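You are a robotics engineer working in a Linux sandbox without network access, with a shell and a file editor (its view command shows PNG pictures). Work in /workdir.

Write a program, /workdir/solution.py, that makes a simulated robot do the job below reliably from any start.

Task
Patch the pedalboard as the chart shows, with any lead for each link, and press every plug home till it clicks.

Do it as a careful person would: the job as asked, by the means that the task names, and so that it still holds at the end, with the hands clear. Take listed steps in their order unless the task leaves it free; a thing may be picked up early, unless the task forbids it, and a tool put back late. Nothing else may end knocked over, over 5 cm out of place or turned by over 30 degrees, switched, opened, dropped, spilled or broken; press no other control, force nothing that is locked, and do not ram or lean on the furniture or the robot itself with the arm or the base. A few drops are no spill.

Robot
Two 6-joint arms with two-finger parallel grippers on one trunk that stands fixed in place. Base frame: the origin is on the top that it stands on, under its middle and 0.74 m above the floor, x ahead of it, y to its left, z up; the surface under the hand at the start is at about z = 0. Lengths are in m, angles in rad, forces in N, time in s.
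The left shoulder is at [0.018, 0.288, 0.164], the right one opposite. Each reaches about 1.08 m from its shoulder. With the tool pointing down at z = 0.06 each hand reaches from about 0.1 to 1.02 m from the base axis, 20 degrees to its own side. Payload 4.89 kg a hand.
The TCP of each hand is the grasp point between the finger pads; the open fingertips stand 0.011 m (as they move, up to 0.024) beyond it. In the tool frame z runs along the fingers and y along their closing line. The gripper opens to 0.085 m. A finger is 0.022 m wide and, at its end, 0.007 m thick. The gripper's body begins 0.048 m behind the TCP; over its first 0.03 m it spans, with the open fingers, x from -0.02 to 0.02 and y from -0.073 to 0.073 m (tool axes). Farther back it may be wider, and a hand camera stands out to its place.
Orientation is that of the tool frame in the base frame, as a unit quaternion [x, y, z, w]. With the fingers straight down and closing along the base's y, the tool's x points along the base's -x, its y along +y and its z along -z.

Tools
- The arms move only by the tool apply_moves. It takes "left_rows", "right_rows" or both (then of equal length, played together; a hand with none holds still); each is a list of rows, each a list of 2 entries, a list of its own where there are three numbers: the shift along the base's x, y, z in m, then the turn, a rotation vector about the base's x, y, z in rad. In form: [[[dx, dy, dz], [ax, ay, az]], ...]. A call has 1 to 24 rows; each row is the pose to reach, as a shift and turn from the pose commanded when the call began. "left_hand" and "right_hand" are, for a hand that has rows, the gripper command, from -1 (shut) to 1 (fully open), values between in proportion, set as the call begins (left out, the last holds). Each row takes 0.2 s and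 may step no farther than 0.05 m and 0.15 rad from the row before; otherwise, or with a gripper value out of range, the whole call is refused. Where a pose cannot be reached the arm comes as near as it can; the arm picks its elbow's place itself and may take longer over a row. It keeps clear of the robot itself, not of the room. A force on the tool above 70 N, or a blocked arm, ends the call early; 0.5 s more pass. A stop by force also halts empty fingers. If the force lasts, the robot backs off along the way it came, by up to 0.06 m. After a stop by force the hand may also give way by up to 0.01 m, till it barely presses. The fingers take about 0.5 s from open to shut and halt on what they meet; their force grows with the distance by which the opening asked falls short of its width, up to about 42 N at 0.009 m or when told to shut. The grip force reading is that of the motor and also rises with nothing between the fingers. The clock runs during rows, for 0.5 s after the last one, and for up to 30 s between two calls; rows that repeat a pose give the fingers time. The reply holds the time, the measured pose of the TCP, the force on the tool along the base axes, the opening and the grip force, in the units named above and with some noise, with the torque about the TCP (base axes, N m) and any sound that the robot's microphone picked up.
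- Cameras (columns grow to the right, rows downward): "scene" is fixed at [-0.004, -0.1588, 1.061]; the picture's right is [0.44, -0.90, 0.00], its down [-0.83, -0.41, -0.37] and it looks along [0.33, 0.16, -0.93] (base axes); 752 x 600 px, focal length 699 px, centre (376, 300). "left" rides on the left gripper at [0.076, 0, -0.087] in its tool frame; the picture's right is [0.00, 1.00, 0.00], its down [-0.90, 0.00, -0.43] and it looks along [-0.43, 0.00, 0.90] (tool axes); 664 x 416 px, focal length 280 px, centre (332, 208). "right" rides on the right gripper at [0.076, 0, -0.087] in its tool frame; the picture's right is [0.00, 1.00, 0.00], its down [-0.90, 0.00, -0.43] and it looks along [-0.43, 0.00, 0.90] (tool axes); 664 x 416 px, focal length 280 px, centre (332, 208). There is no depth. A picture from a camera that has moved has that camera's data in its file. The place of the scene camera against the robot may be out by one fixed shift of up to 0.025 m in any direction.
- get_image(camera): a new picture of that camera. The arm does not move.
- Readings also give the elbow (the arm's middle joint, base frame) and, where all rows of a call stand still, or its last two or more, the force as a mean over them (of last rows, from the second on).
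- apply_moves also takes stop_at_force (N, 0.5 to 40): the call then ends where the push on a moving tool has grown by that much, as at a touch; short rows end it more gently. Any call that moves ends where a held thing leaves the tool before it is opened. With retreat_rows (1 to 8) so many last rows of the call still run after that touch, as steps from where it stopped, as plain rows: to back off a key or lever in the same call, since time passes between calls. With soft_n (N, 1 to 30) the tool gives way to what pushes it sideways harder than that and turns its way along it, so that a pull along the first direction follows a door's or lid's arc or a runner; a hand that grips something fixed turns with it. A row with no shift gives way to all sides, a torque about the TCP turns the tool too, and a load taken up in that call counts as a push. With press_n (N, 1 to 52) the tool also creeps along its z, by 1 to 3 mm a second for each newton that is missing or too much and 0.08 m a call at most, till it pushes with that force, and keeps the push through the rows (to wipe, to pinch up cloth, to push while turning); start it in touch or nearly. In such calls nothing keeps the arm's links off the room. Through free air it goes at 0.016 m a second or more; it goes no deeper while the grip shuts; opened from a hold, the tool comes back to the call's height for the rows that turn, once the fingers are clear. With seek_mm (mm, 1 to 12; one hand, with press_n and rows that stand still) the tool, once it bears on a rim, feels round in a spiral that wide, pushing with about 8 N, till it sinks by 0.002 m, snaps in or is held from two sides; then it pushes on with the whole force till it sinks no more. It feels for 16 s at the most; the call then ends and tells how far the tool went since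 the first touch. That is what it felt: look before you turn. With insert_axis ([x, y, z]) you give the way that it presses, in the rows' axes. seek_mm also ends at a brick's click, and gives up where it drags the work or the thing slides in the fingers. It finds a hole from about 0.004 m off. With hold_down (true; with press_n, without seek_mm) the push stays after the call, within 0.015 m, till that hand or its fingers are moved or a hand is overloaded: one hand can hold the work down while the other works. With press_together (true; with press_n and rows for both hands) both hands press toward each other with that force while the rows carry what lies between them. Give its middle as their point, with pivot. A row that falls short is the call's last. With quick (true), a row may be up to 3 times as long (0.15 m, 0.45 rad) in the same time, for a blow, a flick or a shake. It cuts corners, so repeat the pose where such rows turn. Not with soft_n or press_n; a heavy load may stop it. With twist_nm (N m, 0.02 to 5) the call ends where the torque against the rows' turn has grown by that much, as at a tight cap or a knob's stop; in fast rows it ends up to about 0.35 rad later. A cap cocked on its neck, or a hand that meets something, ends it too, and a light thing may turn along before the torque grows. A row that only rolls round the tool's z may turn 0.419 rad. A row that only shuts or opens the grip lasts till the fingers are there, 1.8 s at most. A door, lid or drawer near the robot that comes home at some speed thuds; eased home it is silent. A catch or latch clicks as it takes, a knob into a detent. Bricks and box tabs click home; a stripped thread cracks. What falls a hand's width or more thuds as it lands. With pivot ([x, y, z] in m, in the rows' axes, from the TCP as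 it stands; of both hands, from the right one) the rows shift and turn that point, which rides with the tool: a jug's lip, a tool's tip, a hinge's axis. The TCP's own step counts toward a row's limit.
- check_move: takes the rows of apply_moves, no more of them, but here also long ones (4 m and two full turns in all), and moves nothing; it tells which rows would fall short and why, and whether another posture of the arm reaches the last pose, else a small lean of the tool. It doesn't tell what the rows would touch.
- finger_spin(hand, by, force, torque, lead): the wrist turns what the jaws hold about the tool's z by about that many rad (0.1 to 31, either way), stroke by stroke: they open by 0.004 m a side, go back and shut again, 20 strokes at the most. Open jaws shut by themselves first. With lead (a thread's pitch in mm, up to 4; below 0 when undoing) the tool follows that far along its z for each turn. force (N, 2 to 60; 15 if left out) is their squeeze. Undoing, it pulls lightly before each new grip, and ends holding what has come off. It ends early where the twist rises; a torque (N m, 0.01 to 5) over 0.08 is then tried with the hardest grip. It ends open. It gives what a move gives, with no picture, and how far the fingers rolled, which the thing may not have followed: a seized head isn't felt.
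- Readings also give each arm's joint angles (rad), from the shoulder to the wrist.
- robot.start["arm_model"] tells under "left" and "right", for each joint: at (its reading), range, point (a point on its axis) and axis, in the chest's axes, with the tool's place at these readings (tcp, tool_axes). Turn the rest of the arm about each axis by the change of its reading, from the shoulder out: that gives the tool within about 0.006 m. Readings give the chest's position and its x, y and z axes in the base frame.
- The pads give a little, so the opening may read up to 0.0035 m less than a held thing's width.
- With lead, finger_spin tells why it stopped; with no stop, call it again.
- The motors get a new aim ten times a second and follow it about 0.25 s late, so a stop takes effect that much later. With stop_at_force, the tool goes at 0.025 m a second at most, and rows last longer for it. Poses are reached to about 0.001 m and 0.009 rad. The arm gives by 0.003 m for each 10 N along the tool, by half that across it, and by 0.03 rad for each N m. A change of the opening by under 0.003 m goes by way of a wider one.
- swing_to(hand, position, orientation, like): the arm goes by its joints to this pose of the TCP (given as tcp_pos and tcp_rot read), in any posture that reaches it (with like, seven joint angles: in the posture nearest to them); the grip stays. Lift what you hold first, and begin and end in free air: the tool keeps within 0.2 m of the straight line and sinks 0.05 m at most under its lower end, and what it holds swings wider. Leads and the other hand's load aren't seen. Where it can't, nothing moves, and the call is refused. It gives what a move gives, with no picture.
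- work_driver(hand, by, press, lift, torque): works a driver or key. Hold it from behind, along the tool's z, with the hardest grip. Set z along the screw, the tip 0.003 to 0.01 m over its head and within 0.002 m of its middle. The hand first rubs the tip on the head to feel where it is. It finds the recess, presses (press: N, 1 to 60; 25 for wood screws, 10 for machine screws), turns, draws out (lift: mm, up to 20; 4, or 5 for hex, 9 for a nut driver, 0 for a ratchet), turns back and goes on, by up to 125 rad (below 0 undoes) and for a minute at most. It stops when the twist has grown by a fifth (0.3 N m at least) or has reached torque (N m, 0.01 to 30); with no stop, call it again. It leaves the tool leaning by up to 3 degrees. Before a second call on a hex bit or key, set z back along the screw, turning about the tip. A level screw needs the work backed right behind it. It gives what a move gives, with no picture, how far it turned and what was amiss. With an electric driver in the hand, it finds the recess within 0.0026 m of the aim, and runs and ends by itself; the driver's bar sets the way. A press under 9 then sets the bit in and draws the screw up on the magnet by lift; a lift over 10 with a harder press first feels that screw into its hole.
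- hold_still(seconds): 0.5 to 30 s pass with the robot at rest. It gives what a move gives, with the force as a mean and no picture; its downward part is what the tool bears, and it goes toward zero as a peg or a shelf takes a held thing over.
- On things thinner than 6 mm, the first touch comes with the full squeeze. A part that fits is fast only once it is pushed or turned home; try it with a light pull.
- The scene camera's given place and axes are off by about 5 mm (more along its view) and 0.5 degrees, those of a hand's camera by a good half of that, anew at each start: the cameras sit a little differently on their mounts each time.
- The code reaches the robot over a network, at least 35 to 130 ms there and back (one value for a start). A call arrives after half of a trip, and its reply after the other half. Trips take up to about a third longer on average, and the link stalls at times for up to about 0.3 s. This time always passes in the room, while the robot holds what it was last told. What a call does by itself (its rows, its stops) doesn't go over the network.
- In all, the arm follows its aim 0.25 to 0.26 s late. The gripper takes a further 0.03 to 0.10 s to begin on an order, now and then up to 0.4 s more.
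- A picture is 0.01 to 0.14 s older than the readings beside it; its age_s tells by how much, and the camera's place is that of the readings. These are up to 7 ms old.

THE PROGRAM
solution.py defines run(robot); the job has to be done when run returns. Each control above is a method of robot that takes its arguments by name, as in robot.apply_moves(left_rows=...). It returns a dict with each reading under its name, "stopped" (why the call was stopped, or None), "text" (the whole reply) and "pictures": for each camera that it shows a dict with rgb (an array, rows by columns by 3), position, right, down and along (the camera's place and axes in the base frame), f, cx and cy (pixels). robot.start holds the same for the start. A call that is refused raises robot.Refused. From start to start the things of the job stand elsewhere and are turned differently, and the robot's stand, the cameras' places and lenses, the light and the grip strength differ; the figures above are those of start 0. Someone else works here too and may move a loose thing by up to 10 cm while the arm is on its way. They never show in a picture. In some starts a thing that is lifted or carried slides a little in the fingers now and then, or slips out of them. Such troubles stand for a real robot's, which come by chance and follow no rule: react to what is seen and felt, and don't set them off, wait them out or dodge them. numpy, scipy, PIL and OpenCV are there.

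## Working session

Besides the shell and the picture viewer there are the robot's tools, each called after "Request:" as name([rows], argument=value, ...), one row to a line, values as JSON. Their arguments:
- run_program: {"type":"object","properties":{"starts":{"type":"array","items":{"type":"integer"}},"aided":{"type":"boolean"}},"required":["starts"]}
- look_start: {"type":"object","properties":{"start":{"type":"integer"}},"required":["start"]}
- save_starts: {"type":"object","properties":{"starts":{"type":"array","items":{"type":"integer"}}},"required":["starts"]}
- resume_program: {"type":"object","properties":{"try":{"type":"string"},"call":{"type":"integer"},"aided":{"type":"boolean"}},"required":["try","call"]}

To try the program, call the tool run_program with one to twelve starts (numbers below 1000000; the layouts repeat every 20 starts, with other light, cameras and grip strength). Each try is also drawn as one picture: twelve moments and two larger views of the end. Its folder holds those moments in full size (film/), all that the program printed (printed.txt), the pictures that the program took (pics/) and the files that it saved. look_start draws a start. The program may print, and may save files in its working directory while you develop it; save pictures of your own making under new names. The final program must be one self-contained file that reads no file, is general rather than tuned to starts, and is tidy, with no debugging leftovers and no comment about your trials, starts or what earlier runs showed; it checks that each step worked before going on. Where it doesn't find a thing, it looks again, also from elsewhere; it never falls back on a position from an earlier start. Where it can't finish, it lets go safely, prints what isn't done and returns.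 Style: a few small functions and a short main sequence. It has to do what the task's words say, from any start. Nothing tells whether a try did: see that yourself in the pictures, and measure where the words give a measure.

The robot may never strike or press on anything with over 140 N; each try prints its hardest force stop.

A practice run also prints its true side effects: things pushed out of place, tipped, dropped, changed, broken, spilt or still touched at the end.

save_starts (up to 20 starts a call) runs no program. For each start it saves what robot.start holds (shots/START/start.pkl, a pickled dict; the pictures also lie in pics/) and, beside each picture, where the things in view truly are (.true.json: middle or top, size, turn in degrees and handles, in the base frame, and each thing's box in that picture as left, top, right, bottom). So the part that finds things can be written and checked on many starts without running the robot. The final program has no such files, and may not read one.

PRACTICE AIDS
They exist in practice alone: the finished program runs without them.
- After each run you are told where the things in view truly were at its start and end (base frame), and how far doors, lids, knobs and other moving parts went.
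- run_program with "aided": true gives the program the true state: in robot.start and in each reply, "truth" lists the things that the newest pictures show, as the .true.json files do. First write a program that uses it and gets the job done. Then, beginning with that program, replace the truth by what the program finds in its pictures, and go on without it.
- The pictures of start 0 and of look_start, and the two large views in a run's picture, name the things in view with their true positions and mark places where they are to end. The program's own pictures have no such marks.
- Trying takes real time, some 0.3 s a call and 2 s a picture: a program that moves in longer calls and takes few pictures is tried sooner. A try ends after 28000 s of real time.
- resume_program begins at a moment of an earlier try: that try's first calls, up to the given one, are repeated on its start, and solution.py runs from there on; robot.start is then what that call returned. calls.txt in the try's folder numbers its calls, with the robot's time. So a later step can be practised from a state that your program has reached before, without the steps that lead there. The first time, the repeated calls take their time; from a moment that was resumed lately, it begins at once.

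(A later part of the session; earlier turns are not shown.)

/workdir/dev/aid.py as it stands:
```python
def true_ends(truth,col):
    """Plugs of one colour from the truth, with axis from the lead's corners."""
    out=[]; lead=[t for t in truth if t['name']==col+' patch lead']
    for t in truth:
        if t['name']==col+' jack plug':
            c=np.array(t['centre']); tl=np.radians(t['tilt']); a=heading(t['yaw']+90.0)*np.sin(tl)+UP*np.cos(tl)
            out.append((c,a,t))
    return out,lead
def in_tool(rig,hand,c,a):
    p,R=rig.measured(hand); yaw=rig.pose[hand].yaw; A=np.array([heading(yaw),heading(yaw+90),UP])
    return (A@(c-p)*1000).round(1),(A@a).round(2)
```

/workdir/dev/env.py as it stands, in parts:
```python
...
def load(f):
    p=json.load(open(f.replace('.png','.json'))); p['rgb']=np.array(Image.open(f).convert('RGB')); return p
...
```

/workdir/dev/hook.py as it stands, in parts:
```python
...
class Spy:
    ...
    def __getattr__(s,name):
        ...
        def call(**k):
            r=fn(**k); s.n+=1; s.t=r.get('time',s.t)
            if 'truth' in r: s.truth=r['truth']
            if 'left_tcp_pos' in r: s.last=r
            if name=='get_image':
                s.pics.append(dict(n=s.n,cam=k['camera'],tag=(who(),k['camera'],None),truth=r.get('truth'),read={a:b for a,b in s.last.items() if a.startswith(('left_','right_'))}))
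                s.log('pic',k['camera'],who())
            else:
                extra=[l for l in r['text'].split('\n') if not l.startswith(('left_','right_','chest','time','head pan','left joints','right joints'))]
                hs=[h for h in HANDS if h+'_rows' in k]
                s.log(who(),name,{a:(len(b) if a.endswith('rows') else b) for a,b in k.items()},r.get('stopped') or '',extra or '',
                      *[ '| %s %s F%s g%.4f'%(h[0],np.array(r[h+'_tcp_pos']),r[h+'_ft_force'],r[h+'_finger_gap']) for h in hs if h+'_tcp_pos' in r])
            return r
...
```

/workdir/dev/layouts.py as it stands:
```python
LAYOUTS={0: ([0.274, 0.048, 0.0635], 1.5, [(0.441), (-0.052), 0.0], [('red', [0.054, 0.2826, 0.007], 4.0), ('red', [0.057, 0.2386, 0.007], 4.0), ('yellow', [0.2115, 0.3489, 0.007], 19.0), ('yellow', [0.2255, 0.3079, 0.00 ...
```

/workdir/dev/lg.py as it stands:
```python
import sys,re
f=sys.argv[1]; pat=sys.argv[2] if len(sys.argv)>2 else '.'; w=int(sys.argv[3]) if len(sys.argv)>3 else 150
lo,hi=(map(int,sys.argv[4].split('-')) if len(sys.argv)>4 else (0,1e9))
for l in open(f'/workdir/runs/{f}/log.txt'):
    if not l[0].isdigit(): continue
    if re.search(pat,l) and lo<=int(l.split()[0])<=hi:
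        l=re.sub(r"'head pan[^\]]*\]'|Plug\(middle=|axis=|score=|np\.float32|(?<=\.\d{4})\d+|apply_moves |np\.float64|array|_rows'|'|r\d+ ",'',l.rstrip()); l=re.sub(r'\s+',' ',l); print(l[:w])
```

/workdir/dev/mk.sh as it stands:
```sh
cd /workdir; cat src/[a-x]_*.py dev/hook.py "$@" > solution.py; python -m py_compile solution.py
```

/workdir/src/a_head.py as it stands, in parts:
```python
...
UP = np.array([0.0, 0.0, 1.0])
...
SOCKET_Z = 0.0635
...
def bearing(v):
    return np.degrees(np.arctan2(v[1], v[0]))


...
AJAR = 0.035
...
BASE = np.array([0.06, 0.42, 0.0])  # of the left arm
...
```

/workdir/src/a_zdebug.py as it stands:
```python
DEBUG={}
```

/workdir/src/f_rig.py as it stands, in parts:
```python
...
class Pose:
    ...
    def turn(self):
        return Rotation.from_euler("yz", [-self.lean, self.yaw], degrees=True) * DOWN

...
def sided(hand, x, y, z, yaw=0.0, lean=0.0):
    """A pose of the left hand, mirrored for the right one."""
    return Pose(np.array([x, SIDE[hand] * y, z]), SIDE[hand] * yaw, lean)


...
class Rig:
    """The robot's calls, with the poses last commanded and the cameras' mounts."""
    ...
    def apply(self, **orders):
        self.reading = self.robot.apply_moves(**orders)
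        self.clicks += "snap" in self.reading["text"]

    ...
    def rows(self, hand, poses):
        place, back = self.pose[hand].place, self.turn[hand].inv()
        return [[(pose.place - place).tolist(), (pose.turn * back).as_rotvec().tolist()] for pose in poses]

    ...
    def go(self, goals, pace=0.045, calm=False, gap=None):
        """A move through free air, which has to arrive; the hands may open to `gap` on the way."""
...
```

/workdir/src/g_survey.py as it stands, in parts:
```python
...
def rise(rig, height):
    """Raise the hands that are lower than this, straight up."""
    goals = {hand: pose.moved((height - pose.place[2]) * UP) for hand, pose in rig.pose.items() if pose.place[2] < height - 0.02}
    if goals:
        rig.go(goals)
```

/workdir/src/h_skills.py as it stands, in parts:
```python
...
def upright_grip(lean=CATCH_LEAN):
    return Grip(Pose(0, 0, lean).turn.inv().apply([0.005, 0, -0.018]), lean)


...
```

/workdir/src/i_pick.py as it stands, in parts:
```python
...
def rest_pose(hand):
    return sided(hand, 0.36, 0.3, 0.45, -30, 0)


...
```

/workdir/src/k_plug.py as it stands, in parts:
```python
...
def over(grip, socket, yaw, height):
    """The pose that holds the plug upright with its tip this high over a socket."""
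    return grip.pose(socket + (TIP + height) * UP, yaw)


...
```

```bash
cd /workdir && for s in 40 41 43 45 49 51 53 54; do echo "== $s"; python dev/lg.py 022_start$s 'TROUBLE|grips' 260 | head -14 | cut -c1-230; done
```

```text
== 40
83 t91.6 measure_grips {left: 8, right: 8} | l [0.3788 0.0221 0.4972] F[0.3, 0.1, -0.4] g0.0134 | r [ 0.3531 -0.0826 0.479 ] F[1.2, -0.6, -0.1] g0.0138
84 t91.6 pic right measure_grips
85 t93.4 measure_grips {right: 6, left: 6} | l [0.3561 0.0794 0.4784] F[-0.1, -0.5, -0.4] g0.0134 | r [ 0.3746 -0.0248 0.496 ] F[-0.3, -1.0, 0.0] g0.0138
86 t93.4 pic left measure_grips
86 t93.4 grips {left: Grip(offset=([ 0.0104, -0.0002, 0.0138]), lean=(29.2500), trusted=True), right: Grip(offset=([0.0061, 0.0002, 0.0178]), lean=(32.5), trusted=True)}
102 t93.4 TROUBLE the sockets are out of reach with these grips
119 t118.2 measure_grips {left: 8, right: 8} | l [0.3822 0.021 0.4975] F[-1.1, 0.3, 0.1] g0.0134 | r [ 0.3542 -0.0816 0.4767] F[0.3, -0.7, 0.1] g0.0140
120 t118.2 pic right measure_grips
121 t120.0 measure_grips {right: 6, left: 6} | l [0.3551 0.082 0.4779] F[0.0, -0.4, -0.2] g0.0134 | r [ 0.3761 -0.0216 0.4968] F[-0.5, -0.5, 0.3] g0.0140
122 t120.0 pic left measure_grips
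122 t120.0 grips {left: Grip(offset=([ 0.0106, -0.0002, 0.0145]), lean=(28.9999), trusted=True), right: Grip(offset=([0.0051, 0.0003, 0.018 ]), lean=(11.35), trusted=True)}
122 t120.0 TROUBLE a plug sits badly in the fingers
136 t141.9 measure_grips {left: 8, right: 8} | l [0.3782 0.0165 0.4979] F[-0.2, -0.1, -0.1] g0.0134 | r [ 0.3538 -0.0807 0.4776] F[0.3, 0.1, -1.1] g0.0141
137 t141.9 pic right measure_grips
== 41
76 t86.8 measure_grips {left: 8, right: 8} | l [0.3768 0.0227 0.4975] F[-1.0, 0.6, 0.3] g0.0138 | r [ 0.3551 -0.0809 0.4787] F[1.0, 0.7, 0.1] g0.0136
77 t86.8 pic right measure_grips
78 t88.6 measure_grips {right: 6, left: 6} | l [0.3551 0.0811 0.4777] F[0.4, -0.2, -0.1] g0.0138 | r [ 0.3762 -0.0237 0.4976] F[-0.2, -0.3, 0.3] g0.0136
79 t88.6 pic left measure_grips
79 t88.6 grips {left: Grip(offset=([ 0.0096, -0.0008, 0.0146]), lean=(34.45), trusted=True), right: Grip(offset=([ 0.0061, -0.0009, 0.0178]), lean=(30.6500), trusted=True)}
95 t88.6 TROUBLE the sockets are out of reach with these grips
109 t110.5 measure_grips {left: 8, right: 8} | l [0.3762 0.0236 0.4982] F[-0.1, 0.7, 0.1] g0.0137 | r [ 0.3554 -0.0809 0.4797] F[-0.7, -0.3, -0.2] g0.0136
110 t110.5 pic right measure_grips
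111 t112.4 measure_grips {right: 6, left: 6} | l [0.3544 0.0814 0.4796] F[-0.5, 0.5, -0.3] g0.0137 | r [ 0.3769 -0.0218 0.499 ] F[-0.2, -0.1, -0.4] g0.0136
112 t112.4 pic left measure_grips
112 t112.4 grips {left: Grip(offset=([0.0122, 0.0001, 0.0136]), lean=(11.0500), trusted=True), right: Grip(offset=([ 0.0055, -0.0005, 0.0192]), lean=(32.65), trusted=True)}
112 t112.4 TROUBLE a plug sits badly in the fingers
126 t133.3 measure_grips {left: 8, right: 8} | l [0.377 0.023 0.4972] F[0.4, 0.1, -0.8] g0.0139 | r [ 0.3556 -0.0812 0.478 ] F[-0.9, -0.7, 0.8] g0.0136
127 t133.3 pic right measure_grips
== 43
79 t95.2 measure_grips {left: 8, right: 8} | l [0.3764 0.023 0.4979] F[0.3, 0.1, 0.5] g0.0139 | r [ 0.3546 -0.0808 0.4792] F[-0.7, 0.1, 0.6] g0.0139
80 t95.2 pic right measure_grips
81 t97.0 measure_grips {right: 5, left: 5} | l [0.3541 0.0805 0.4787] F[-0.1, 0.1, 0.2] g0.0139 | r [ 0.3761 -0.023 0.4973] F[-0.3, 0.4, -0.7] g0.0139
82 t97.0 pic left measure_grips
82 t97.0 grips {left: Grip(offset=([0.0078, 0. , 0.0203]), lean=(37.45), trusted=True), right: Grip(offset=([0.0075, 0.0002, 0.0168]), lean=(33.65), trusted=True)}
98 t97.0 TROUBLE the sockets are out of reach with these grips
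115 t124.2 measure_grips {left: 8, right: 8} | l [0.3772 0.0245 0.4978] F[-0.6, 0.0, 0.0] g0.0140 | r [ 0.3546 -0.0807 0.4783] F[-0.2, 0.1, -0.6] g0.0139
116 t124.2 pic right measure_grips
117 t126.2 measure_grips {right: 5, left: 5} | l [0.3553 0.0814 0.4782] F[-0.9, 0.9, 0.0] g0.0140 | r [ 0.3771 -0.0222 0.4989] F[0.1, 0.2, 0.8] g0.0139
118 t126.2 pic left measure_grips
118 t126.2 grips {left: Grip(offset=([0.0066, 0.0006, 0.0175]), lean=(36.6), trusted=True), right: Grip(offset=([0.0069, 0. , 0.0177]), lean=(33.95), trusted=True)}
134 t126.2 TROUBLE the sockets are out of reach with these grips
151 t153.5 measure_grips {left: 8, right: 8} | l [0.3763 0.0234 0.4988] F[-0.6, -0.3, 0.2] g0.0134 | r [ 0.3558 -0.0809 0.478 ] F[0.4, -0.6, -0.1] g0.0135
152 t153.5 pic right measure_grips
== 45
96 t96.8 measure_grips {left: 8, right: 8} | l [0.3764 0.0233 0.4982] F[0.1, 0.6, -0.5] g0.0141 | r [ 0.3548 -0.0807 0.4783] F[0.7, -0.5, -1.6] g0.0137
97 t96.8 pic right measure_grips
98 t98.8 measure_grips {right: 6, left: 6} | l [0.3542 0.0814 0.4785] F[0.1, -0.8, -0.5] g0.0141 | r [ 0.3766 -0.024 0.4979] F[-0.3, 0.2, 0.2] g0.0137
99 t98.8 pic left measure_grips
99 t98.8 grips {left: Grip(offset=([ 0.0045, -0.0002, 0.0192]), lean=(25.8), trusted=True), right: Grip(offset=([0.005 , 0.0001, 0.0213]), lean=(47.6500), trusted=True)}
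99 t98.8 TROUBLE a plug sits badly in the fingers
116 t123.3 measure_grips {left: 8, right: 8} | l [0.3783 0.0225 0.4989] F[-0.1, 0.6, -0.6] g0.0135 | r [ 0.3541 -0.0811 0.4785] F[0.5, 0.8, 0.3] g0.0138
117 t123.3 pic right measure_grips
118 t125.3 measure_grips {right: 6, left: 6} | l [0.3554 0.0805 0.479 ] F[0.4, 0.4, -0.3] g0.0135 | r [ 0.3761 -0.0234 0.4975] F[0.6, -0.1, 0.7] g0.0138
119 t125.3 pic left measure_grips
119 t125.3 grips {left: Grip(offset=([0.005 , 0. , 0.0191]), lean=(22.15), trusted=True), right: Grip(offset=([ 0.0055, -0.0004, 0.0217]), lean=(45.0), trusted=True)}
119 t125.3 TROUBLE a plug sits badly in the fingers
136 t150.1 measure_grips {left: 8, right: 8} | l [0.3786 0.0225 0.4993] F[-0.4, 0.2, -0.3] g0.0135 | r [ 0.3555 -0.0809 0.4791] F[0.0, -2.0, 0.5] g0.0134
137 t150.1 pic right measure_grips
== 49
79 t99.2 measure_grips {left: 8, right: 8} | l [0.3755 0.0229 0.4972] F[-0.2, 0.2, -0.5] g0.0143 | r [ 0.3556 -0.0808 0.4784] F[0.4, 0.6, -0.4] g0.0137
80 t99.2 pic right measure_grips
81 t101.1 measure_grips {right: 5, left: 5} | l [0.3551 0.0815 0.4787] F[-0.2, -0.2, 0.2] g0.0143 | r [ 0.3762 -0.0221 0.4971] F[-0.2, 0.5, -1.1] g0.0137
82 t101.1 pic left measure_grips
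82 t101.1 grips {left: Grip(offset=([0.0045, 0.0008, 0.0187]), lean=(35.2), trusted=True), right: Grip(offset=([0.0103, 0.0004, 0.0148]), lean=(32.95), trusted=True)}
98 t101.1 TROUBLE the sockets are out of reach with these grips
112 t125.4 measure_grips {left: 8, right: 8} | l [0.3755 0.0222 0.4961] F[0.0, -0.2, 0.3] g0.0141 | r [ 0.3558 -0.081 0.4789] F[0.4, -0.1, -1.0] g0.0137
113 t125.4 pic right measure_grips
114 t127.4 measure_grips {right: 6, left: 6} | l [0.3546 0.0809 0.4781] F[0.6, -0.2, 0.4] g0.0141 | r [ 0.3819 -0.019 0.4982] F[0.7, 0.7, 0.5] g0.0137
115 t127.4 pic left measure_grips
115 t127.4 grips {left: Grip(offset=([-0.0011, 0.0008, 0.02 ]), lean=(30.8999), trusted=True), right: Grip(offset=([0.0107, 0.0003, 0.015 ]), lean=(32.7), trusted=True)}
192 t225.8 measure_grips {left: 8, right: 8} [stops so far: 1, the hardest at 70 N] | l [0.3781 0.0238 0.4966] F[-0.5, 1.0, -0.4] g0.0136 | r [ 0.3577 -0.0827 0.4789] F[-0.5, -0.3, 0.2] g0.0141
193 t225.8 pic right measure_grips
194 t227.6 measure_grips {right: 5, left: 5} [stops so far: 1, the hardest at 70 N] | l [0.3557 0.0809 0.4773] F[0.0, 0.7, 0.4] g0.0136 | r [ 0.3775 -0.0235 0.497 ] F[0.6, -0.2, -1.1] g0.0141
== 51
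79 t96.4 measure_grips {left: 8, right: 8} | l [0.3739 0.0261 0.4966] F[0.3, -0.2, -0.5] g0.0137 | r [ 0.3542 -0.0814 0.4774] F[-0.4, 1.0, 0.1] g0.0136
80 t96.4 pic right measure_grips
81 t98.1 measure_grips {right: 5, left: 5} | l [0.3536 0.0812 0.4784] F[0.0, -0.7, -0.4] g0.0137 | r [ 0.3765 -0.0249 0.4974] F[-0.1, 0.4, -0.1] g0.0136
82 t98.1 pic left measure_grips
82 t98.1 grips {left: Grip(offset=([0.0118, 0.0005, 0.0166]), lean=(40.5500), trusted=True), right: Grip(offset=([ 0.0073, -0.0001, 0.017 ]), lean=(37.7), trusted=True)}
156 t191.3 measure_grips {left: 8, right: 8} | l [0.376 0.0234 0.4995] F[0.6, 1.7, 0.1] g0.0133 | r [ 0.3548 -0.0811 0.4795] F[-0.1, 0.6, -0.5] g0.0141
157 t191.3 pic right measure_grips
158 t193.1 measure_grips {right: 5, left: 5} | l [0.3538 0.0805 0.4809] F[-0.3, 0.4, -0.9] g0.0133 | r [ 0.3767 -0.0244 0.4977] F[-0.5, -0.2, -0.2] g0.0141
159 t193.1 pic left measure_grips
159 t193.1 grips {left: Grip(offset=([0.0085, 0.0003, 0.0199]), lean=(35.6500), trusted=True), right: Grip(offset=([ 0.0045, -0.0005, 0.0234]), lean=(35.7), trusted=True)}
239 t296.8 measure_grips {left: 8, right: 8} | l [0.3775 0.0235 0.4969] F[-0.5, -0.3, 0.4] g0.0137 | r [ 0.3542 -0.0808 0.4796] F[0.0, -0.2, -0.1] g0.0133
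240 t296.8 pic right measure_grips
241 t298.8 measure_grips {right: 6, left: 6} | l [0.3544 0.0823 0.4787] F[-0.4, -0.5, -0.3] g0.0137 | r [ 0.376 -0.0232 0.4993] F[0.4, 0.4, -0.3] g0.0133
242 t298.8 pic left measure_grips
== 53
82 t94.4 measure_grips {left: 8, right: 8} | l [0.3755 0.0223 0.4973] F[-0.4, -0.3, -1.1] g0.0138 | r [ 0.3528 -0.0808 0.4791] F[-0.9, 0.4, -1.2] g0.0140
83 t94.4 pic right measure_grips
84 t96.2 measure_grips {right: 6, left: 6} | l [0.3537 0.0806 0.479 ] F[0.2, 0.8, -0.6] g0.0138 | r [ 0.3761 -0.0234 0.4976] F[0.6, -0.9, 0.0] g0.0140
85 t96.2 pic left measure_grips
85 t96.2 grips {left: Grip(offset=([ 0.0089, -0.0004, 0.0144]), lean=(39.5), trusted=True), right: Grip(offset=([ 0.0055, -0.0001, 0.0165]), lean=(29.45), trusted=True)}
101 t96.2 TROUBLE the sockets are out of reach with these grips
115 t118.0 measure_grips {left: 8, right: 8} | l [0.3784 0.0226 0.4988] F[0.6, 0.4, -0.2] g0.0135 | r [ 0.356 -0.0824 0.478 ] F[-0.4, 0.0, -1.2] g0.0140
116 t118.0 pic right measure_grips
117 t119.9 measure_grips {right: 6, left: 6} | l [0.3562 0.0812 0.4766] F[0.4, 0.4, -0.2] g0.0135 | r [ 0.3788 -0.024 0.4973] F[-1.0, 0.2, -1.4] g0.0140
118 t119.9 pic left measure_grips
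118 t119.9 grips {left: Grip(offset=([ 0.0083, -0.0003, 0.0121]), lean=(14.0000), trusted=True), right: Grip(offset=([ 0.0055, -0.0002, 0.0168]), lean=(29.7000), trusted=True)}
118 t119.9 TROUBLE a plug sits badly in the fingers
132 t140.8 measure_grips {left: 8, right: 8} | l [0.3781 0.024 0.4978] F[0.4, 0.0, 0.1] g0.0135 | r [ 0.3553 -0.0795 0.4774] F[-0.6, -0.2, 0.3] g0.0140
133 t140.8 pic right measure_grips
== 54
79 t94.1 measure_grips {left: 8, right: 8} | l [0.3774 0.0235 0.4976] F[0.3, 0.3, -0.3] g0.0137 | r [ 0.3549 -0.0813 0.4791] F[-0.1, 0.0, 0.0] g0.0141
80 t94.1 pic right measure_grips
81 t95.8 measure_grips {right: 5, left: 5} | l [0.3543 0.0817 0.4787] F[0.0, -1.4, -0.5] g0.0137 | r [ 0.3762 -0.0235 0.4977] F[0.5, -0.4, -0.4] g0.0141
82 t95.8 pic left measure_grips
82 t95.8 grips {left: Grip(offset=([ 0.0109, -0.0005, 0.0149]), lean=(37.5500), trusted=True), right: Grip(offset=([0.0052, 0.0001, 0.0183]), lean=(35.3000), trusted=True)}
98 t95.8 TROUBLE the sockets are out of reach with these grips
123 t128.4 TROUBLE the hanging plug does not come to rest in the fingers
140 t154.2 measure_grips {left: 8, right: 8} | l [0.3761 0.0229 0.4984] F[0.2, -0.1, -0.8] g0.0138 | r [ 0.355 -0.0824 0.479 ] F[-0.4, -0.1, -0.3] g0.0141
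141 t154.2 pic right measure_grips
142 t155.9 measure_grips {right: 5, left: 5} | l [0.3542 0.081 0.4786] F[-0.1, 0.6, -0.7] g0.0138 | r [ 0.3753 -0.026 0.4986] F[1.0, -0.2, 0.4] g0.0141
143 t155.9 pic left measure_grips
143 t155.9 grips {left: Grip(offset=([ 0.0055, -0.0002, 0.0168]), lean=(19.85), trusted=True), right: Grip(offset=([0.0054, 0.0002, 0.0184]), lean=(35.7), trusted=True)}
159 t155.9 TROUBLE the sockets are out of reach with these grips
176 t184.1 measure_grips {left: 8, right: 8} | l [0.3805 0.0203 0.4977] F[0.6, 0.8, -0.3] g0.0138 | r [ 0.3548 -0.0802 0.4789] F[0.5, -0.6, 0.5] g0.0138
```

```bash
cd /workdir && python - <<'E'
import pickle
s=pickle.load(open('shots/0/start.pkl','rb'))
print(s.keys())
import json
print(json.dumps(s['arm_model'],default=lambda a:getattr(a,'tolist',lambda:str(a))())[:3000])
E
python - <<'E'
exec(open('/workdir/dev/layouts.py').read())
for s,(bm,by,ch,pl) in LAYOUTS.items(): print(s,bm[:2],by,ch)
E
```

```text
dict_keys(['stopped', 'text', 'time', 'left_tcp_pos', 'left_tcp_rot', 'left_ft_force', 'left_ft_torque', 'left_finger_gap', 'left_gripper_force', 'left_joint angles', 'left_elbow', 'right_tcp_pos', 'right_tcp_rot', 'right_ft_force', 'right_ft_torque', 'right_finger_gap', 'right_gripper_force', 'right_joint angles', 'right_elbow', 'chest position', 'chest axes', 'pictures', 'arm_model'])
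{"left": {"at": [0.30613, 0.14382, 0.0, 1.43449, 1.57865, 1.57062, 0.30665], "range": [[-2.96706, 2.96706], [-1.65806, 1.95477], [0.0, 0.0], [0.03491, 2.86234], [-1.15192, 4.76475], [-2.96706, 2.96706], [-3.05433, 3.05433]], "point": [[0.06, 0.42, 0.0], [0.0184, 0.2884, 0.0], [0.0184, 0.2884, 0.0], [0.116, 0.395, 0.4206], [0.4897, 0.2768, 0.4177], [0.4514, 0.1557, 0.4177], [0.5468, 0.1256, 0.3177]], "axis": [[0.0, 0.0, -1.0], [0.3014, 0.9535, 0.0], [0.0, 0.0, 0.0], [0.3014, 0.9535, 0.0], [-0.3014, -0.9535, 0.0], [0.9535, -0.3014, 0.0003], [-0.0002, 0.0003, 1.0]], "slides": [false, false, false, false, false, false, false], "tcp": [0.5469, 0.1255, 0.1757], "tool_axes": [[-1.0, -0.0006, -0.0002], [-0.0006, 1.0, -0.0003], [0.0002, -0.0003, -1.0]]}, "right": {"at": [-0.04904, -0.20874, 0.0, 1.77779, 1.56957, 1.56975, -0.04904], "range": [[-2.96706, 2.96706], [-1.65806, 1.95477], [0.0, 0.0], [0.03491, 2.86234], [-1.15192, 4.76475], [-2.96706, 2.96706], [-3.05433, 3.05433]], "point": [[0.06, -0.42, 0.0], [0.0668, -0.2822, 0.0], [0.0668, -0.2822, 0.0], [-0.0277, -0.4087, 0.4158], [0.3639, -0.4279, 0.4165], [0.3701, -0.301, 0.4165], [0.47, -0.3058, 0.3166]], "axis": [[0.0, 0.0, 1.0], [0.049, 0.9988, 0.0], [0.0, 0.0, 0.0], [0.049, 0.9988, 0.0], [-0.049, -0.9988, 0.0], [-0.9988, 0.049, -0.0005], [0.0006, 0.0011, -1.0]], "slides": [false, false, false, false, false, false, false], "tcp": [0.4701, -0.3057, 0.1745], "tool_axes": [[-1.0, -0.0001, -0.0006], [-0.0001, 1.0, 0.0011], [0.0006, 0.0011, -1.0]]}}
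0 [0.274, 0.048] 1.5 [0.441, -0.052, 0.0]
1 [0.352, 0.108] 3.5 [0.523, -0.049, 7.0]
2 [0.446, 0.1] 7.5 [0.581, 0.197, 2.0]
3 [0.334, 0.028] -8.0 [0.455, 0.094, 5.0]
4 [0.394, -0.022] 4.0 [0.519, 0.002, -10.0]
5 [0.366, 0.052] -1.5 [0.51, 0.028, -8.0]
6 [0.426, 0.072] -9.0 [0.577, 0.056, 6.0]
7 [0.386, 0.056] 12.0 [0.527, 0.073, -1.0]
8 [0.45, 0.072] -7.5 [0.582, 0.178, -4.0]
9 [0.26, -0.016] -6.0 [0.398, 0.002, -1.0]
10 [0.366, 0.092] -3.5 [0.573, 0.07, -2.0]
11 [0.258, -0.004] 14.0 [0.487, 0.021, -1.0]
12 [0.334, 0.054] 3.5 [0.528, -0.037, -4.0]
13 [0.316, 0.026] 0.5 [0.452, 0.024, 8.0]
14 [0.314, 0.1] -2.0 [0.45, 0.072, 2.0]
15 [0.396, 0.074] -16.5 [0.565, 0.171, -8.0]
16 [0.352, -0.016] -15.5 [0.486, -0.056, 1.0]
17 [0.406, 0.1] -1.5 [0.585, 0.12, -3.0]
18 [0.33, 0.02] 0.5 [0.54, 0.019, 2.0]
19 [0.368, 0.106] 13.5 [0.572, 0.04, 7.0]
```

```bash
cd /workdir && python - <<'E'
import re
s=open('dev/hook.py').read()
s=s.replace("'head pan','left joints','right joints'","'head pan','left joints','right joints','stops so far','hardest press'")
open('dev/hook.py','w').write(s)
E
grep -h -o "\['[^]]*\]" runs/022_start49/log.txt | sort | uniq -c | sort -rn | head -8 | cut -c1-200
cat > dev/e9.py <<'E'

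def run(robot):
    robot=Spy(robot); rig=Rig(robot); log=robot.log; DEBUG['log']=log
    rise(rig,0.42); rig.go({'right':rest_pose('right'),'left':sided('left',0.36,0.15,0.35,0,30)},gap=AJAR)
    res=[]
    for x,y in [(0.22,0.16),(0.26,0.22),(0.3,0.28),(0.35,0.28),(0.26,0.1),(0.22,0.02),(0.32,0.2)]:
        for lean in (10,33,45):
            row=''
            for yaw in (-100,-80,-60,-45,-30,-15,0,15,30,45,60):
                g=upright_grip(lean); s=np.array([x,y,SOCKET_Z])
                r=robot.r.check_move(left_rows=rig.rows('left',[over(g,s,yaw,h) for h in (0.17,0.03,-0.04)]))
                bad=[k for k in r if 'fall short' in k]
                res.append((x,y,lean,yaw,bool(bad),r['text']))
                row+='x' if bad else '.'
            print(x,y,lean,row)
    pickle.dump(res,open('reach.pkl','wb'))
E
sh dev/mk.sh dev/e9.py; python dev/lg.py 022_start45 'lean|far|TROUBLE|loose|hover' 230 | grep -v measure_grips | head -50 | cut -c1-210
```

```text
    340 ['stops so far: 1, the hardest at 70 N']
     35 ['every row is in reach']
      6 ['heard: snap', 'stops so far: 1, the hardest at 70 N']
      2 ['heard: snap']
      1 ['stops so far: 1, the hardest at 70 N', 'stopped in row 1 (left hand): the force on the tool passed its limit at 70 N (the readings are from after the stop); the commanded pose is now the mea
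      1 ['stops so far: 1, the hardest at 70 N', "stopped in row 9 (right hand): the force on the tool changed by as much as was asked; the commanded pose now lies on the row's line, as far along as t
      1 ['stops so far: 1, the hardest at 70 N', "stopped in row 11 (right hand): the force on the tool changed by as much as was asked; the commanded pose now lies on the row's line, as far along as 
      1 ['left hand would fall short: row 3, 4, 5, 6 (row 3: the arm would meet the other arm; short by 0.063 m and 0.0 rad; no clear posture reaches the last pose from here)']
35 t29.4 loose [ 0.189 -0.31 ] -28 0.69 [0.206 0.347] 8 0.84 [0.275 0.395] 3 0.83 [ 0.343 -0.401] 14 0.72 [ 0.175 -0.172] -4 0.67 [0.271 0.439] 3 0.82 [ 0.353 -0.443] 12 0.73 [ 0.177 -0.128] -4 0.71 [0.809 0.22
48 t39.4 hover ([ 0.1892, -0.3096, 0.007 ]), ([ 0.8788, -0.4772, 0. ]), (0.6916)) [([ 0.174 , -0.1776, 0.007 ]), ([ 0.9986, -0.0523, 0. ]), (0.5735)), ([ 0.1661, -0.3464, 0.007 ]), ([ 0.8969, -0.4423, 0. ]), (0
69 t60.0 far ([ 0.2895, -0.0069, 0.2786]), ([-0.119 , 0.016 , 0.9928]), (0.6171)) ([ 0.2925, -0.0078, 0.2782]), ([-0.1186, 0.012 , 0.9929]), (0.6261))
73 t66.4 lean -15.1 -13.6 0.2 33 ([ 0.2765, -0.0079, 0.2786]), ([-0.1308, 0.076 , 0.9885]), (0.6446))
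76 t69.8 lean -7.2 -11.1 1.1 33 ([ 0.2761, -0.0003, 0.2797]), ([-0.1312, 0.0754, 0.9885]), (0.6260))
79 t72.6 lean 0.9 -10.3 -0.4 33 ([ 0.2771, -0.0008, 0.2794]), ([-0.1325, 0.0791, 0.988 ]), (0.6289))
86 t80.9 far ([0.2658, 0.0058, 0.2949]), ([ 0.4064, -0.0758, 0.9105]), (0.6370)) ([0.2894, 0.008 , 0.2946]), ([0.3847, 0.0342, 0.9224]), (0.6659))
90 t87.2 lean 9.6 -2.6 -1.9 33 ([0.2875, 0.0241, 0.2929]), ([0.3763, 0.0225, 0.9262]), (0.6688))
93 t90.3 lean 0.5 -1.2 -0.6 38.2035 ([0.2864, 0.025 , 0.2922]), ([ 0.3608, -0.0027, 0.9326]), (0.6381))
99 t98.8 grips {left: Grip(offset=([ 0.0045, -0.0002, 0.0192]), lean=(25.8), trusted=True), right: Grip(offset=([0.005 , 0.0001, 0.0213]), lean=(47.6500), trusted=True)}
99 t98.8 TROUBLE a plug sits badly in the fingers
106 t107.4 far ([0.2754, 0.005 , 0.2896]), ([ 0.3683, -0.047 , 0.9285]), (0.6594)) ([0.2749, 0.0037, 0.2903]), ([ 0.3251, -0.1379, 0.9356]), (0.6453))
110 t113.8 lean 10.1 -0.6 -1.2 33 ([0.2833, 0.0227, 0.2887]), ([ 0.3658, -0.0337, 0.9301]), (0.6633))
113 t116.8 lean 2.4 0.3 -1.6 38.4660 ([0.2834, 0.0253, 0.2871]), ([ 0.3701, -0.0283, 0.9285]), (0.6382))
119 t125.3 grips {left: Grip(offset=([0.005 , 0. , 0.0191]), lean=(22.15), trusted=True), right: Grip(offset=([ 0.0055, -0.0004, 0.0217]), lean=(45.0), trusted=True)}
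119 t125.3 TROUBLE a plug sits badly in the fingers
126 t133.8 far ([0.2744, 0.0068, 0.2874]), ([ 0.3615, -0.0668, 0.93 ]), (0.6195)) ([0.273 , 0.003 , 0.2887]), ([ 0.3447, -0.1119, 0.932 ]), (0.6151))
130 t140.1 lean 9.6 0.7 -1.6 33 ([0.2805, 0.0233, 0.2864]), ([ 0.3646, -0.0354, 0.9305]), (0.6452))
133 t143.2 lean 2.9 0.9 -2.0 38.2015 ([0.2815, 0.026 , 0.2845]), ([ 0.3863, -0.0172, 0.9222]), (0.6333))
139 t152.2 grips {left: Grip(offset=([0.0046, 0. , 0.0198]), lean=(25.3), trusted=True), right: Grip(offset=([ 0.0074, -0.0003, 0.025 ]), lean=(45.0500), trusted=True)}
139 t152.2 TROUBLE a plug sits badly in the fingers
146 t160.7 far ([0.2719, 0.0083, 0.2895]), ([ 0.3617, -0.0724, 0.9295]), (0.6214)) ([ 0.2698, -0.0006, 0.2923]), ([ 0.351 , -0.1566, 0.9232]), (0.6410))
150 t167.2 lean 11.0 -0.4 -2.6 33 ([0.2793, 0.0231, 0.2882]), ([ 0.3754, -0.0614, 0.9248]), (0.6639))
153 t170.4 lean -1.5 0.9 -0.5 38.9671 ([0.2775, 0.0222, 0.2877]), ([ 0.3727, -0.0414, 0.927 ]), (0.6095))
159 t179.0 grips {left: Grip(offset=([0.0047, 0.0003, 0.0197]), lean=(24.95), trusted=True), right: Grip(offset=([ 0.0075, -0.0001, 0.0184]), lean=(47.4), trusted=True)}
159 t179.0 TROUBLE a plug sits badly in the fingers
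166 t187.6 far ([0.2696, 0.0046, 0.2895]), ([ 0.3659, -0.1205, 0.9228]), (0.6227)) ([0.2693, 0.0054, 0.2883]), ([ 0.3925, -0.0514, 0.9183]), (0.6235))
170 t193.9 lean 10.3 0.1 -2.0 33 ([0.2771, 0.0238, 0.2869]), ([ 0.3728, -0.0402, 0.927 ]), (0.6719))
173 t197.1 lean -1.3 -0.3 -1.0 38.5774 ([0.277 , 0.0225, 0.2859]), ([ 0.3815, -0.039 , 0.9236]), (0.6434))
179 t206.1 grips {left: Grip(offset=([0.0057, 0.0001, 0.0203]), lean=(16.8499), trusted=True), right: Grip(offset=([ 0.0058, -0.0005, 0.0201]), lean=(42.5), trusted=True)}
205 t233.7 loose [0.206 0.347] 8 0.84 [0.276 0.395] 5 0.80 [ 0.343 -0.401] 12 0.73 [ 0.175 -0.172] -3 0.70 [0.271 0.44 ] 3 0.79 [ 0.354 -0.444] 14 0.72 [ 0.178 -0.128] -4 0.72 [0.8 0.221] -32 0.54 [0.212 0.303]
212 t244.1 hover ([0.2056, 0.3467, 0.007 ]), ([0.9897, 0.1435, 0. ]), (0.8367)) [([0.2087, 0.3472, 0.007 ]), ([0.9897, 0.1435, 0. ]), (0.6420)), ([0.214 , 0.3034, 0.007 ]), ([0.9897, 0.1435, 0. ]), (0.6143))]
227 t263.5 far ([ 0.2513, -0.03 , 0.2792]), ([0.1568, 0.179 , 0.9713]), (0.7146)) ([0.3049, 0.0197, 0.2763]), ([-0.0365, -0.1053, 0.9938]), (0.6826))
231 t269.9 lean -5.2 1.4 -3.5 33 ([ 0.2787, -0.0002, 0.2743]), ([ 0.0331, -0.0051, 0.9994]), (0.7114))
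238 t278.4 far ([0.276 , 0.0041, 0.2797]), ([0.2474, 0.1601, 0.9556]), (0.6998)) ([ 0.2774, -0.001 , 0.2783]), ([0.2752, 0.1091, 0.9552]), (0.6967))
242 t284.9 lean -11.9 -2.9 0.2 33 ([0.2733, 0.0022, 0.2792]), ([0.2406, 0.2113, 0.9473]), (0.7000))
245 t288.0 lean 2.4 -3.5 -0.8 33 ([ 0.2737, -0.0003, 0.2784]), ([0.2473, 0.1816, 0.9518]), (0.6962))
251 t296.6 grips {left: Grip(offset=([ 0.003 , -0. , 0.0218]), lean=(28.35), trusted=True), right: Grip(offset=([ 0.0075, -0.0004, 0.0203]), lean=(31.3499), trusted=True)}
276 t328.3 loose [0.275 0.395] 3 0.81 [ 0.344 -0.401] 14 0.75 [ 0.174 -0.171] -3 0.69 [0.271 0.438] 4 0.75 [ 0.354 -0.442] 12 0.74 [ 0.176 -0.127] -3 0.75 [0.285 0.459] 33 0.47 [0.559 0.729] -111 0.43
282 t338.6 hover ([0.2751, 0.3949, 0.007 ]), ([0.9979, 0.0654, 0. ]), (0.8141)) [([0.2767, 0.3948, 0.007 ]), ([0.9958, 0.0915, 0. ]), (0.4999)), ([0.2691, 0.4379, 0.007 ]), ([0.9897, 0.1435, 0. ]), (0.4890))]
296 t357.7 far ([0.2931, 0.0007, 0.2738]), ([-0.0065, -0.0319, 0.9995]), (0.7260)) ([0.2893, 0.0021, 0.2701]), ([0.0675, 0.1305, 0.9891]), (0.7115))
300 t364.1 lean 5.8 6.1 0.3 33 ([0.2917, 0.0183, 0.2722]), ([ 0.01 , -0.0345, 0.9994]), (0.7162))
307 t373.2 far ([0.2763, 0.0021, 0.2814]), ([0.2356, 0.0068, 0.9718]), (0.7165)) ([ 0.277 , -0.0004, 0.2811]), ([0.2109, 0.0512, 0.9762]), (0.7075))
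311 t379.8 lean 4.9 -1.3 -1.8 33 ([ 0.2812, -0.0134, 0.2795]), ([0.2087, 0.053 , 0.9765]), (0.7166))
317 t388.3 grips {left: Grip(offset=([-0.0021, 0.001 , 0.0268]), lean=(31.4500), trusted=True), right: Grip(offset=([ 0.0003, -0.0002, 0.0208]), lean=(30.2999), trusted=True)}
342 t414.5 loose [ 0.343 -0.401] 14 0.75 [ 0.175 -0.173] -3 0.71 [ 0.353 -0.443] 14 0.72 [ 0.177 -0.129] -3 0.72 [0.775 0.204] 125 0.42 [0.558 0.729] -111 0.45
348 t424.9 hover ([ 0.3433, -0.4007, 0.007 ]), ([0.9692, 0.2462, 0. ]), (0.7515)) [([ 0.3453, -0.4028, 0.007 ]), ([0.9781, 0.2079, 0. ]), (0.5899)), ([ 0.3528, -0.4438, 0.007 ]), ([0.9753, 0.2207, 0. ]), (0.567
362 t443.8 far ([0.3023, 0.0167, 0.2832]), ([-0.0547, -0.018 , 0.9983]), (0.7054)) ([0.2726, 0.0007, 0.2827]), ([0.0045, 0.1303, 0.9915]), (0.6732))
366 t450.3 lean 2.0 -10.9 -5.4 33 ([ 0.282 , -0.0065, 0.2775]), ([ 0.0061, -0.0019, 1. ]), (0.6776))
369 t453.1 lean -2.9 -11.5 0.8 33 ([ 0.2803, -0.0041, 0.2783]), ([-0.0022, 0.0292, 0.9996]), (0.6782))
```

Request:
run_program(starts=[0])

```text
start 0: the program ran to its end; ended at 23 s after 233 calls; force stops 0; side effects: none; picture: runs/023_start0/film.png
truly, at the start (base frame, m): red patch lead middle [0.165, 0.269, 0.003]; red jack plug middle [0.045, 0.282, 0.007], turned -86.0 degrees; red jack plug middle [0.048, 0.238, 0.007], turned -86.0 degrees; yellow patch lead middle [0.323, 0.365, 0.003]; yellow jack plug middle [0.203, 0.346, 0.007], turned -71.0 degrees; yellow jack plug middle [0.217, 0.305, 0.007], turned -71.0 degrees; purple patch lead middle [0.213, -0.181, 0.003]; purple jack plug middle [0.093, -0.167, 0.007], turned -86.0 degrees; purple jack plug middle [0.095, -0.211, 0.007], turned -86.0 degrees; grey patch lead middle [0.268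, -0.302, 0.003]; grey jack plug middle [0.151, -0.272, 0.007], turned -94.0 degrees; grey jack plug middle [0.148, -0.316, 0.007], turned -94.0 degrees; pink patch lead middle [0.346, -0.429, 0.003]; pink jack plug middle [0.225, -0.418, 0.007], turned -85.0 degrees; pink jack plug middle [0.229, -0.462, 0.007], turned -85.0 degrees; patch chart middle [0.515, -0.052, 0.133], turned -90.0 degrees
truly, at the end (base frame, m): red patch lead middle [0.165, 0.269, 0.003]; red jack plug middle [0.045, 0.282, 0.007], turned -86.0 degrees; red jack plug middle [0.048, 0.238, 0.007], turned -86.0 degrees; yellow patch lead middle [0.323, 0.365, 0.003]; yellow jack plug middle [0.203, 0.346, 0.007], turned -71.0 degrees; yellow jack plug middle [0.217, 0.305, 0.007], turned -71.0 degrees; purple patch lead middle [0.213, -0.181, 0.003]; purple jack plug middle [0.093, -0.167, 0.007], turned -86.0 degrees; purple jack plug middle [0.095, -0.211, 0.007], turned -86.0 degrees; grey patch lead middle [0.268, -0.302, 0.003]; grey jack plug middle [0.151, -0.272, 0.007], turned -94.0 degrees; grey jack plug middle [0.148, -0.316, 0.007], turned -94.0 degrees; pink patch lead middle [0.346, -0.429, 0.003]; pink jack plug middle [0.225, -0.418, 0.007], turned -85.0 degrees; pink jack plug middle [0.229, -0.462, 0.007], turned -85.0 degrees; pedalboard middle [0.229, 0.05, 0.039], turned -89.0 degrees
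0.22 0.16 10 ...........
0.22 0.16 33 .xxxxx.....
0.22 0.16 45 xxxxxxx....
0.26 0.22 10 ...........
0.26 0.22 33 .xxxxxxx...
0.26 0.22 45 xxxxxxxx...
0.3 0.28 10 ...........
0.3 0.28 33 .xxxxxxxx..
0.3 0.28 45 .xxxxxxxx..
0.35 0.28 10 ...........
0.35 0.28 33 ..xxxxxx...
0.35 0.28 45 ..xxxxxxx..
0.26 0.1 10 ...........
0.26 0.1 33 ..xx.......
0.26 0.1 45 .xxxx......
0.22 0.02 10 ...........
0.22 0.02 33 ...........
0.22 0.02 45 .x.........
0.32 0.2 10 ...........
0.32 0.2 33 ..xxxxx....
0.32 0.2 45 ..xxxxx....
```

```bash
cd /workdir && cat > dev/t17.py <<'E'
exec(open('/workdir/dev/env.py').read())
res=pickle.load(open('/workdir/runs/023_start0/reach.pkl','rb'))
import re
rows=[]
for x,y,lean,yaw,bad,text in res:
    p=over(upright_grip(lean),np.array([x,y,SOCKET_Z]),yaw,-0.04)
    w=p.place-0.242*p.turn.apply(UP)
    d=np.linalg.norm((w-BASE)[:2])
    # plane heading
    az=bearing(w-BASE)+np.degrees(np.arcsin(min(0.127/d,1)))
    rows.append((d,bad,x,y,lean,yaw,round(w[2],3),int(az),re.findall(r'fall short.*',text)[:1]))
for r in sorted(rows):
    if 0.16<r[0]<0.29: print('%.3f'%r[0],*r[1:8],(r[8][0][12:150] if r[8] else ''))
E
python dev/t17.py | cut -c1-170 | awk 'NR%2==0'
```

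```text
0.166 True 0.35 0.28 45 -45 0.259 44 row 2, 3 (row 2: the arm would meet the robot's body; short by 0.021 m and 0.0 rad; no clear posture reaches the last pose from here;
0.170 True 0.32 0.2 45 -30 0.259 -2 row 2, 3 (row 2: the arm would meet the robot's body; short by 0.057 m and 0.0 rad; another posture of the arm reaches the last pose)
0.172 True 0.22 0.16 45 -30 0.259 -39 row 2, 3 (row 2: the arm would meet the robot's body; short by 0.058 m and 0.0 rad; another posture of the arm reaches the last pose
0.174 True 0.3 0.28 33 0 0.29 -6 row 2, 3 (row 2: the arm would meet the robot's body; short by 0.015 m and 0.0 rad; no clear posture reaches the last pose from here; it 
0.178 True 0.26 0.22 33 -15 0.29 -22 row 2, 3 (row 2: the arm would meet the robot's body; short by 0.012 m and 0.0 rad; no clear posture reaches the last pose from here;
0.185 True 0.32 0.2 45 -60 0.259 22 row 3 (row 3: the arm would meet the robot's body; short by 0.07 m and 0.0 rad; another posture of the arm reaches the last pose)
0.186 True 0.35 0.28 33 -30 0.29 20 row 3 (row 3: the arm would meet the robot's body; short by 0.064 m and 0.0 rad; another posture of the arm reaches the last pose)
0.189 True 0.35 0.28 33 -15 0.29 8 row 2, 3 (row 2: the arm would meet the robot's body; short by 0.004 m and 0.0 rad; another posture of the arm reaches the last pose)
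0.196 True 0.32 0.2 45 -15 0.259 -22 row 2, 3 (row 2: the arm would meet the robot's body; short by 0.042 m and 0.0 rad; no clear posture reaches the last pose from here;
0.198 True 0.3 0.28 45 15 0.259 -29 row 2, 3 (row 2: the arm would meet the robot's body; short by 0.035 m and 0.0 rad; another posture of the arm reaches the last pose)
0.201 True 0.26 0.1 45 -60 0.259 -17 row 2, 3 (row 2: the arm would meet the robot's body; short by 0.032 m and 0.0 rad; another posture of the arm reaches the last pose)
0.205 True 0.32 0.2 33 -45 0.29 1 row 3 (row 3: the arm would meet the robot's body; short by 0.057 m and 0.0 rad; another posture of the arm reaches the last pose)
0.207 True 0.32 0.2 33 -30 0.29 -9 row 3 (row 3: the arm would meet the robot's body; short by 0.062 m and 0.0 rad; another posture of the arm reaches the last pose)
0.209 True 0.22 0.16 45 -100 0.259 12 row 3 (row 3: the arm would meet the robot's body; short by 0.043 m and 0.0 rad; no clear posture reaches the last pose from here; i
0.210 True 0.26 0.22 33 0 0.29 -35 row 3 (row 3: the arm would meet the robot's body; short by 0.057 m and 0.0 rad; another posture of the arm reaches the last pose)
0.215 True 0.22 0.16 45 -15 0.259 -56 row 2, 3 (row 2: the arm would meet the robot's body; short by 0.022 m and 0.0 rad; another posture of the arm reaches the last pose
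0.217 True 0.32 0.2 33 -60 0.29 7 row 3 (row 3: the arm would meet the robot's body; short by 0.032 m and 0.0 rad; no clear posture reaches the last pose from here; it do
0.222 False 0.22 0.16 33 -100 0.29 0 
0.224 True 0.26 0.1 45 -80 0.259 -6 row 3 (row 3: the arm would meet the robot's body; short by 0.056 m and 0.0 rad; another posture of the arm reaches the last pose)
0.226 True 0.22 0.16 33 -15 0.29 -48 row 3 (row 3: the arm would meet the robot's body; short by 0.042 m and 0.0 rad; no clear posture reaches the last pose from here; it
0.232 True 0.26 0.22 45 -100 0.259 26 row 3 (row 3: the arm would meet the robot's body; short by 0.064 m and 0.0 rad; no clear posture reaches the last pose from here; i
0.233 False 0.3 0.28 10 -15 0.326 0 
0.234 False 0.32 0.2 45 -80 0.259 21 
0.236 False 0.26 0.22 10 -45 0.326 -12 
0.237 True 0.26 0.1 45 -30 0.259 -45 row 3 (row 3: the arm would meet the robot's body; short by 0.064 m and 0.0 rad; no clear posture reaches the last pose from here; it
0.238 False 0.26 0.22 10 -60 0.326 -9 
0.238 False 0.3 0.28 10 0 0.326 -3 
0.241 True 0.3 0.28 33 30 0.29 -27 row 3 (row 3: the arm would meet the robot's body; short by 0.018 m and 0.0 rad; no clear posture reaches the last pose from here; it d
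0.244 True 0.3 0.28 45 30 0.259 -37 row 3 (row 3: the arm would meet the robot's body; short by 0.045 m and 0.0 rad; no clear posture reaches the last pose from here; it 
0.246 False 0.26 0.22 10 -80 0.326 -7 
0.247 False 0.3 0.28 10 15 0.326 -7 
0.250 False 0.3 0.28 10 -80 0.326 8 
0.252 False 0.26 0.22 10 0 0.326 -22 
0.256 False 0.26 0.1 33 -80 0.29 -16 
0.258 False 0.3 0.28 10 30 0.326 -9 
0.259 False 0.26 0.22 10 -100 0.326 -7 
0.260 True 0.22 0.16 45 0 0.259 -64 row 3 (row 3: the arm would meet the robot's body; short by 0.019 m and 0.0 rad; no clear posture reaches the last pose from here; it 
0.261 False 0.22 0.16 33 0 0.29 -55 
0.262 False 0.22 0.16 10 -80 0.326 -25 
0.264 False 0.3 0.28 33 -100 0.29 27 
0.265 False 0.22 0.16 10 -30 0.326 -34 
0.266 True 0.35 0.28 45 30 0.259 -30 row 3 (row 3: the arm would meet the robot's body; short by 0.01 m and 0.0 rad; no clear posture reaches the last pose from here; it 
0.270 False 0.3 0.28 10 45 0.326 -11 
0.272 False 0.22 0.16 10 -100 0.326 -23 
0.273 False 0.22 0.16 10 -15 0.326 -37 
0.274 False 0.26 0.22 10 30 0.326 -26 
0.276 False 0.35 0.28 10 -15 0.326 0 
0.277 False 0.3 0.28 33 45 0.29 -31 
0.278 False 0.35 0.28 10 -45 0.326 4 
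0.280 False 0.35 0.28 10 0 0.326 -3 
0.282 False 0.3 0.28 10 60 0.326 -13 
0.284 False 0.35 0.28 10 -60 0.326 6 
0.287 False 0.26 0.22 10 45 0.326 -28 
0.289 False 0.3 0.28 45 45 0.259 -40 
```

```bash
cd /workdir && ls runs/022_start45 runs/022_start45/film; python dev/lg.py 022_start49 . 260 126-137 | cut -c1-260
```

```text
runs/022_start45:
calib.pkl
calls.txt
film
film.png
log.txt
pics
pics.pkl
printed.txt
solution.py

runs/022_start45/film:
00_0s.png
01_24s.png
02_58s.png
03_84s.png
04_119s.png
05_150s.png
06_209s.png
07_262s.png
08_363s.png
09_449s.png
10_588s.png
11_621s.png
126 t136.4 press_home {left: 6, stop_at_force: 8} | l [0.2659 0.1582 0.1139] F[-2.3, 0.9, 3.9] g0.0141
126 t136.4 depth 0.0124
127 t138.5 press_home {left: 7, stop_at_force: 28} [heard: snap] | l [0.2656 0.1577 0.0955] F[-5.1, 5.8, 22.6] g0.0141
127 t138.5 home depth 0.0306 1
128 t138.5 pic right press_home
128 t138.5 hole [ 0.0267 -0.0848 -0. ]
129 t139.8 press_home {right: 3} | r [ 0.2607 -0.033 0.1326] F[0.0, 0.1, -0.7] g0.0137
130 t140.7 press_home {right: 1} | r [ 0.2593 -0.0329 0.1305] F[0.7, 1.0, -0.2] g0.0137
131 t142.6 press_home {right: 6, stop_at_force: 8} | r [ 0.2591 -0.0326 0.1169] F[-1.1, -0.3, 1.6] g0.0137
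131 t142.6 depth 0.0112
132 t144.6 press_home {right: 7, stop_at_force: 28} [heard: snap] | r [ 0.2592 -0.0327 0.0972] F[-0.7, -3.4, 20.8] g0.0137
132 t144.6 home depth 0.0309 1
133 t145.6 back_off {left_hand: -0.4117, right_hand: -0.4117, left: 3, right: 3} stopped in row 1 (left hand): the force on the tool passed its limit at 70 N (the readings are from after the stop); the commanded pose is now the measured one [stops so far: 1, t
134 t147.2 back_off {left: 5, right: 5} [stops so far: 1, the hardest at 70 N] | l [0.2334 0.1619 0.1415] F[0.1, -0.6, 0.2] g0.0278 | r [ 0.2268 -0.0388 0.1441] F[-0.7, -0.2, 0.4] g0.0254
135 t148.9 make_link {left: 5, right: 5} [stops so far: 1, the hardest at 70 N] | l [0.2154 0.1626 0.362 ] F[0.1, 1.1, 0.8] g0.0278 | r [ 0.2041 -0.0405 0.3668] F[-0.6, -0.1, 0.0] g0.0254
136 t151.3 survey {left: 9, right: 9, left_hand: 1.0, right_hand: 1.0} [stops so far: 1, the hardest at 70 N] | l [0.4226 0.3801 0.3787] F[-1.1, 0.1, -1.2] g0.0852 | r [ 0.4209 -0.3779 0.3785] F[0.9, -0.4, 0.1] g0.0854
137 t151.3 pic left survey
```

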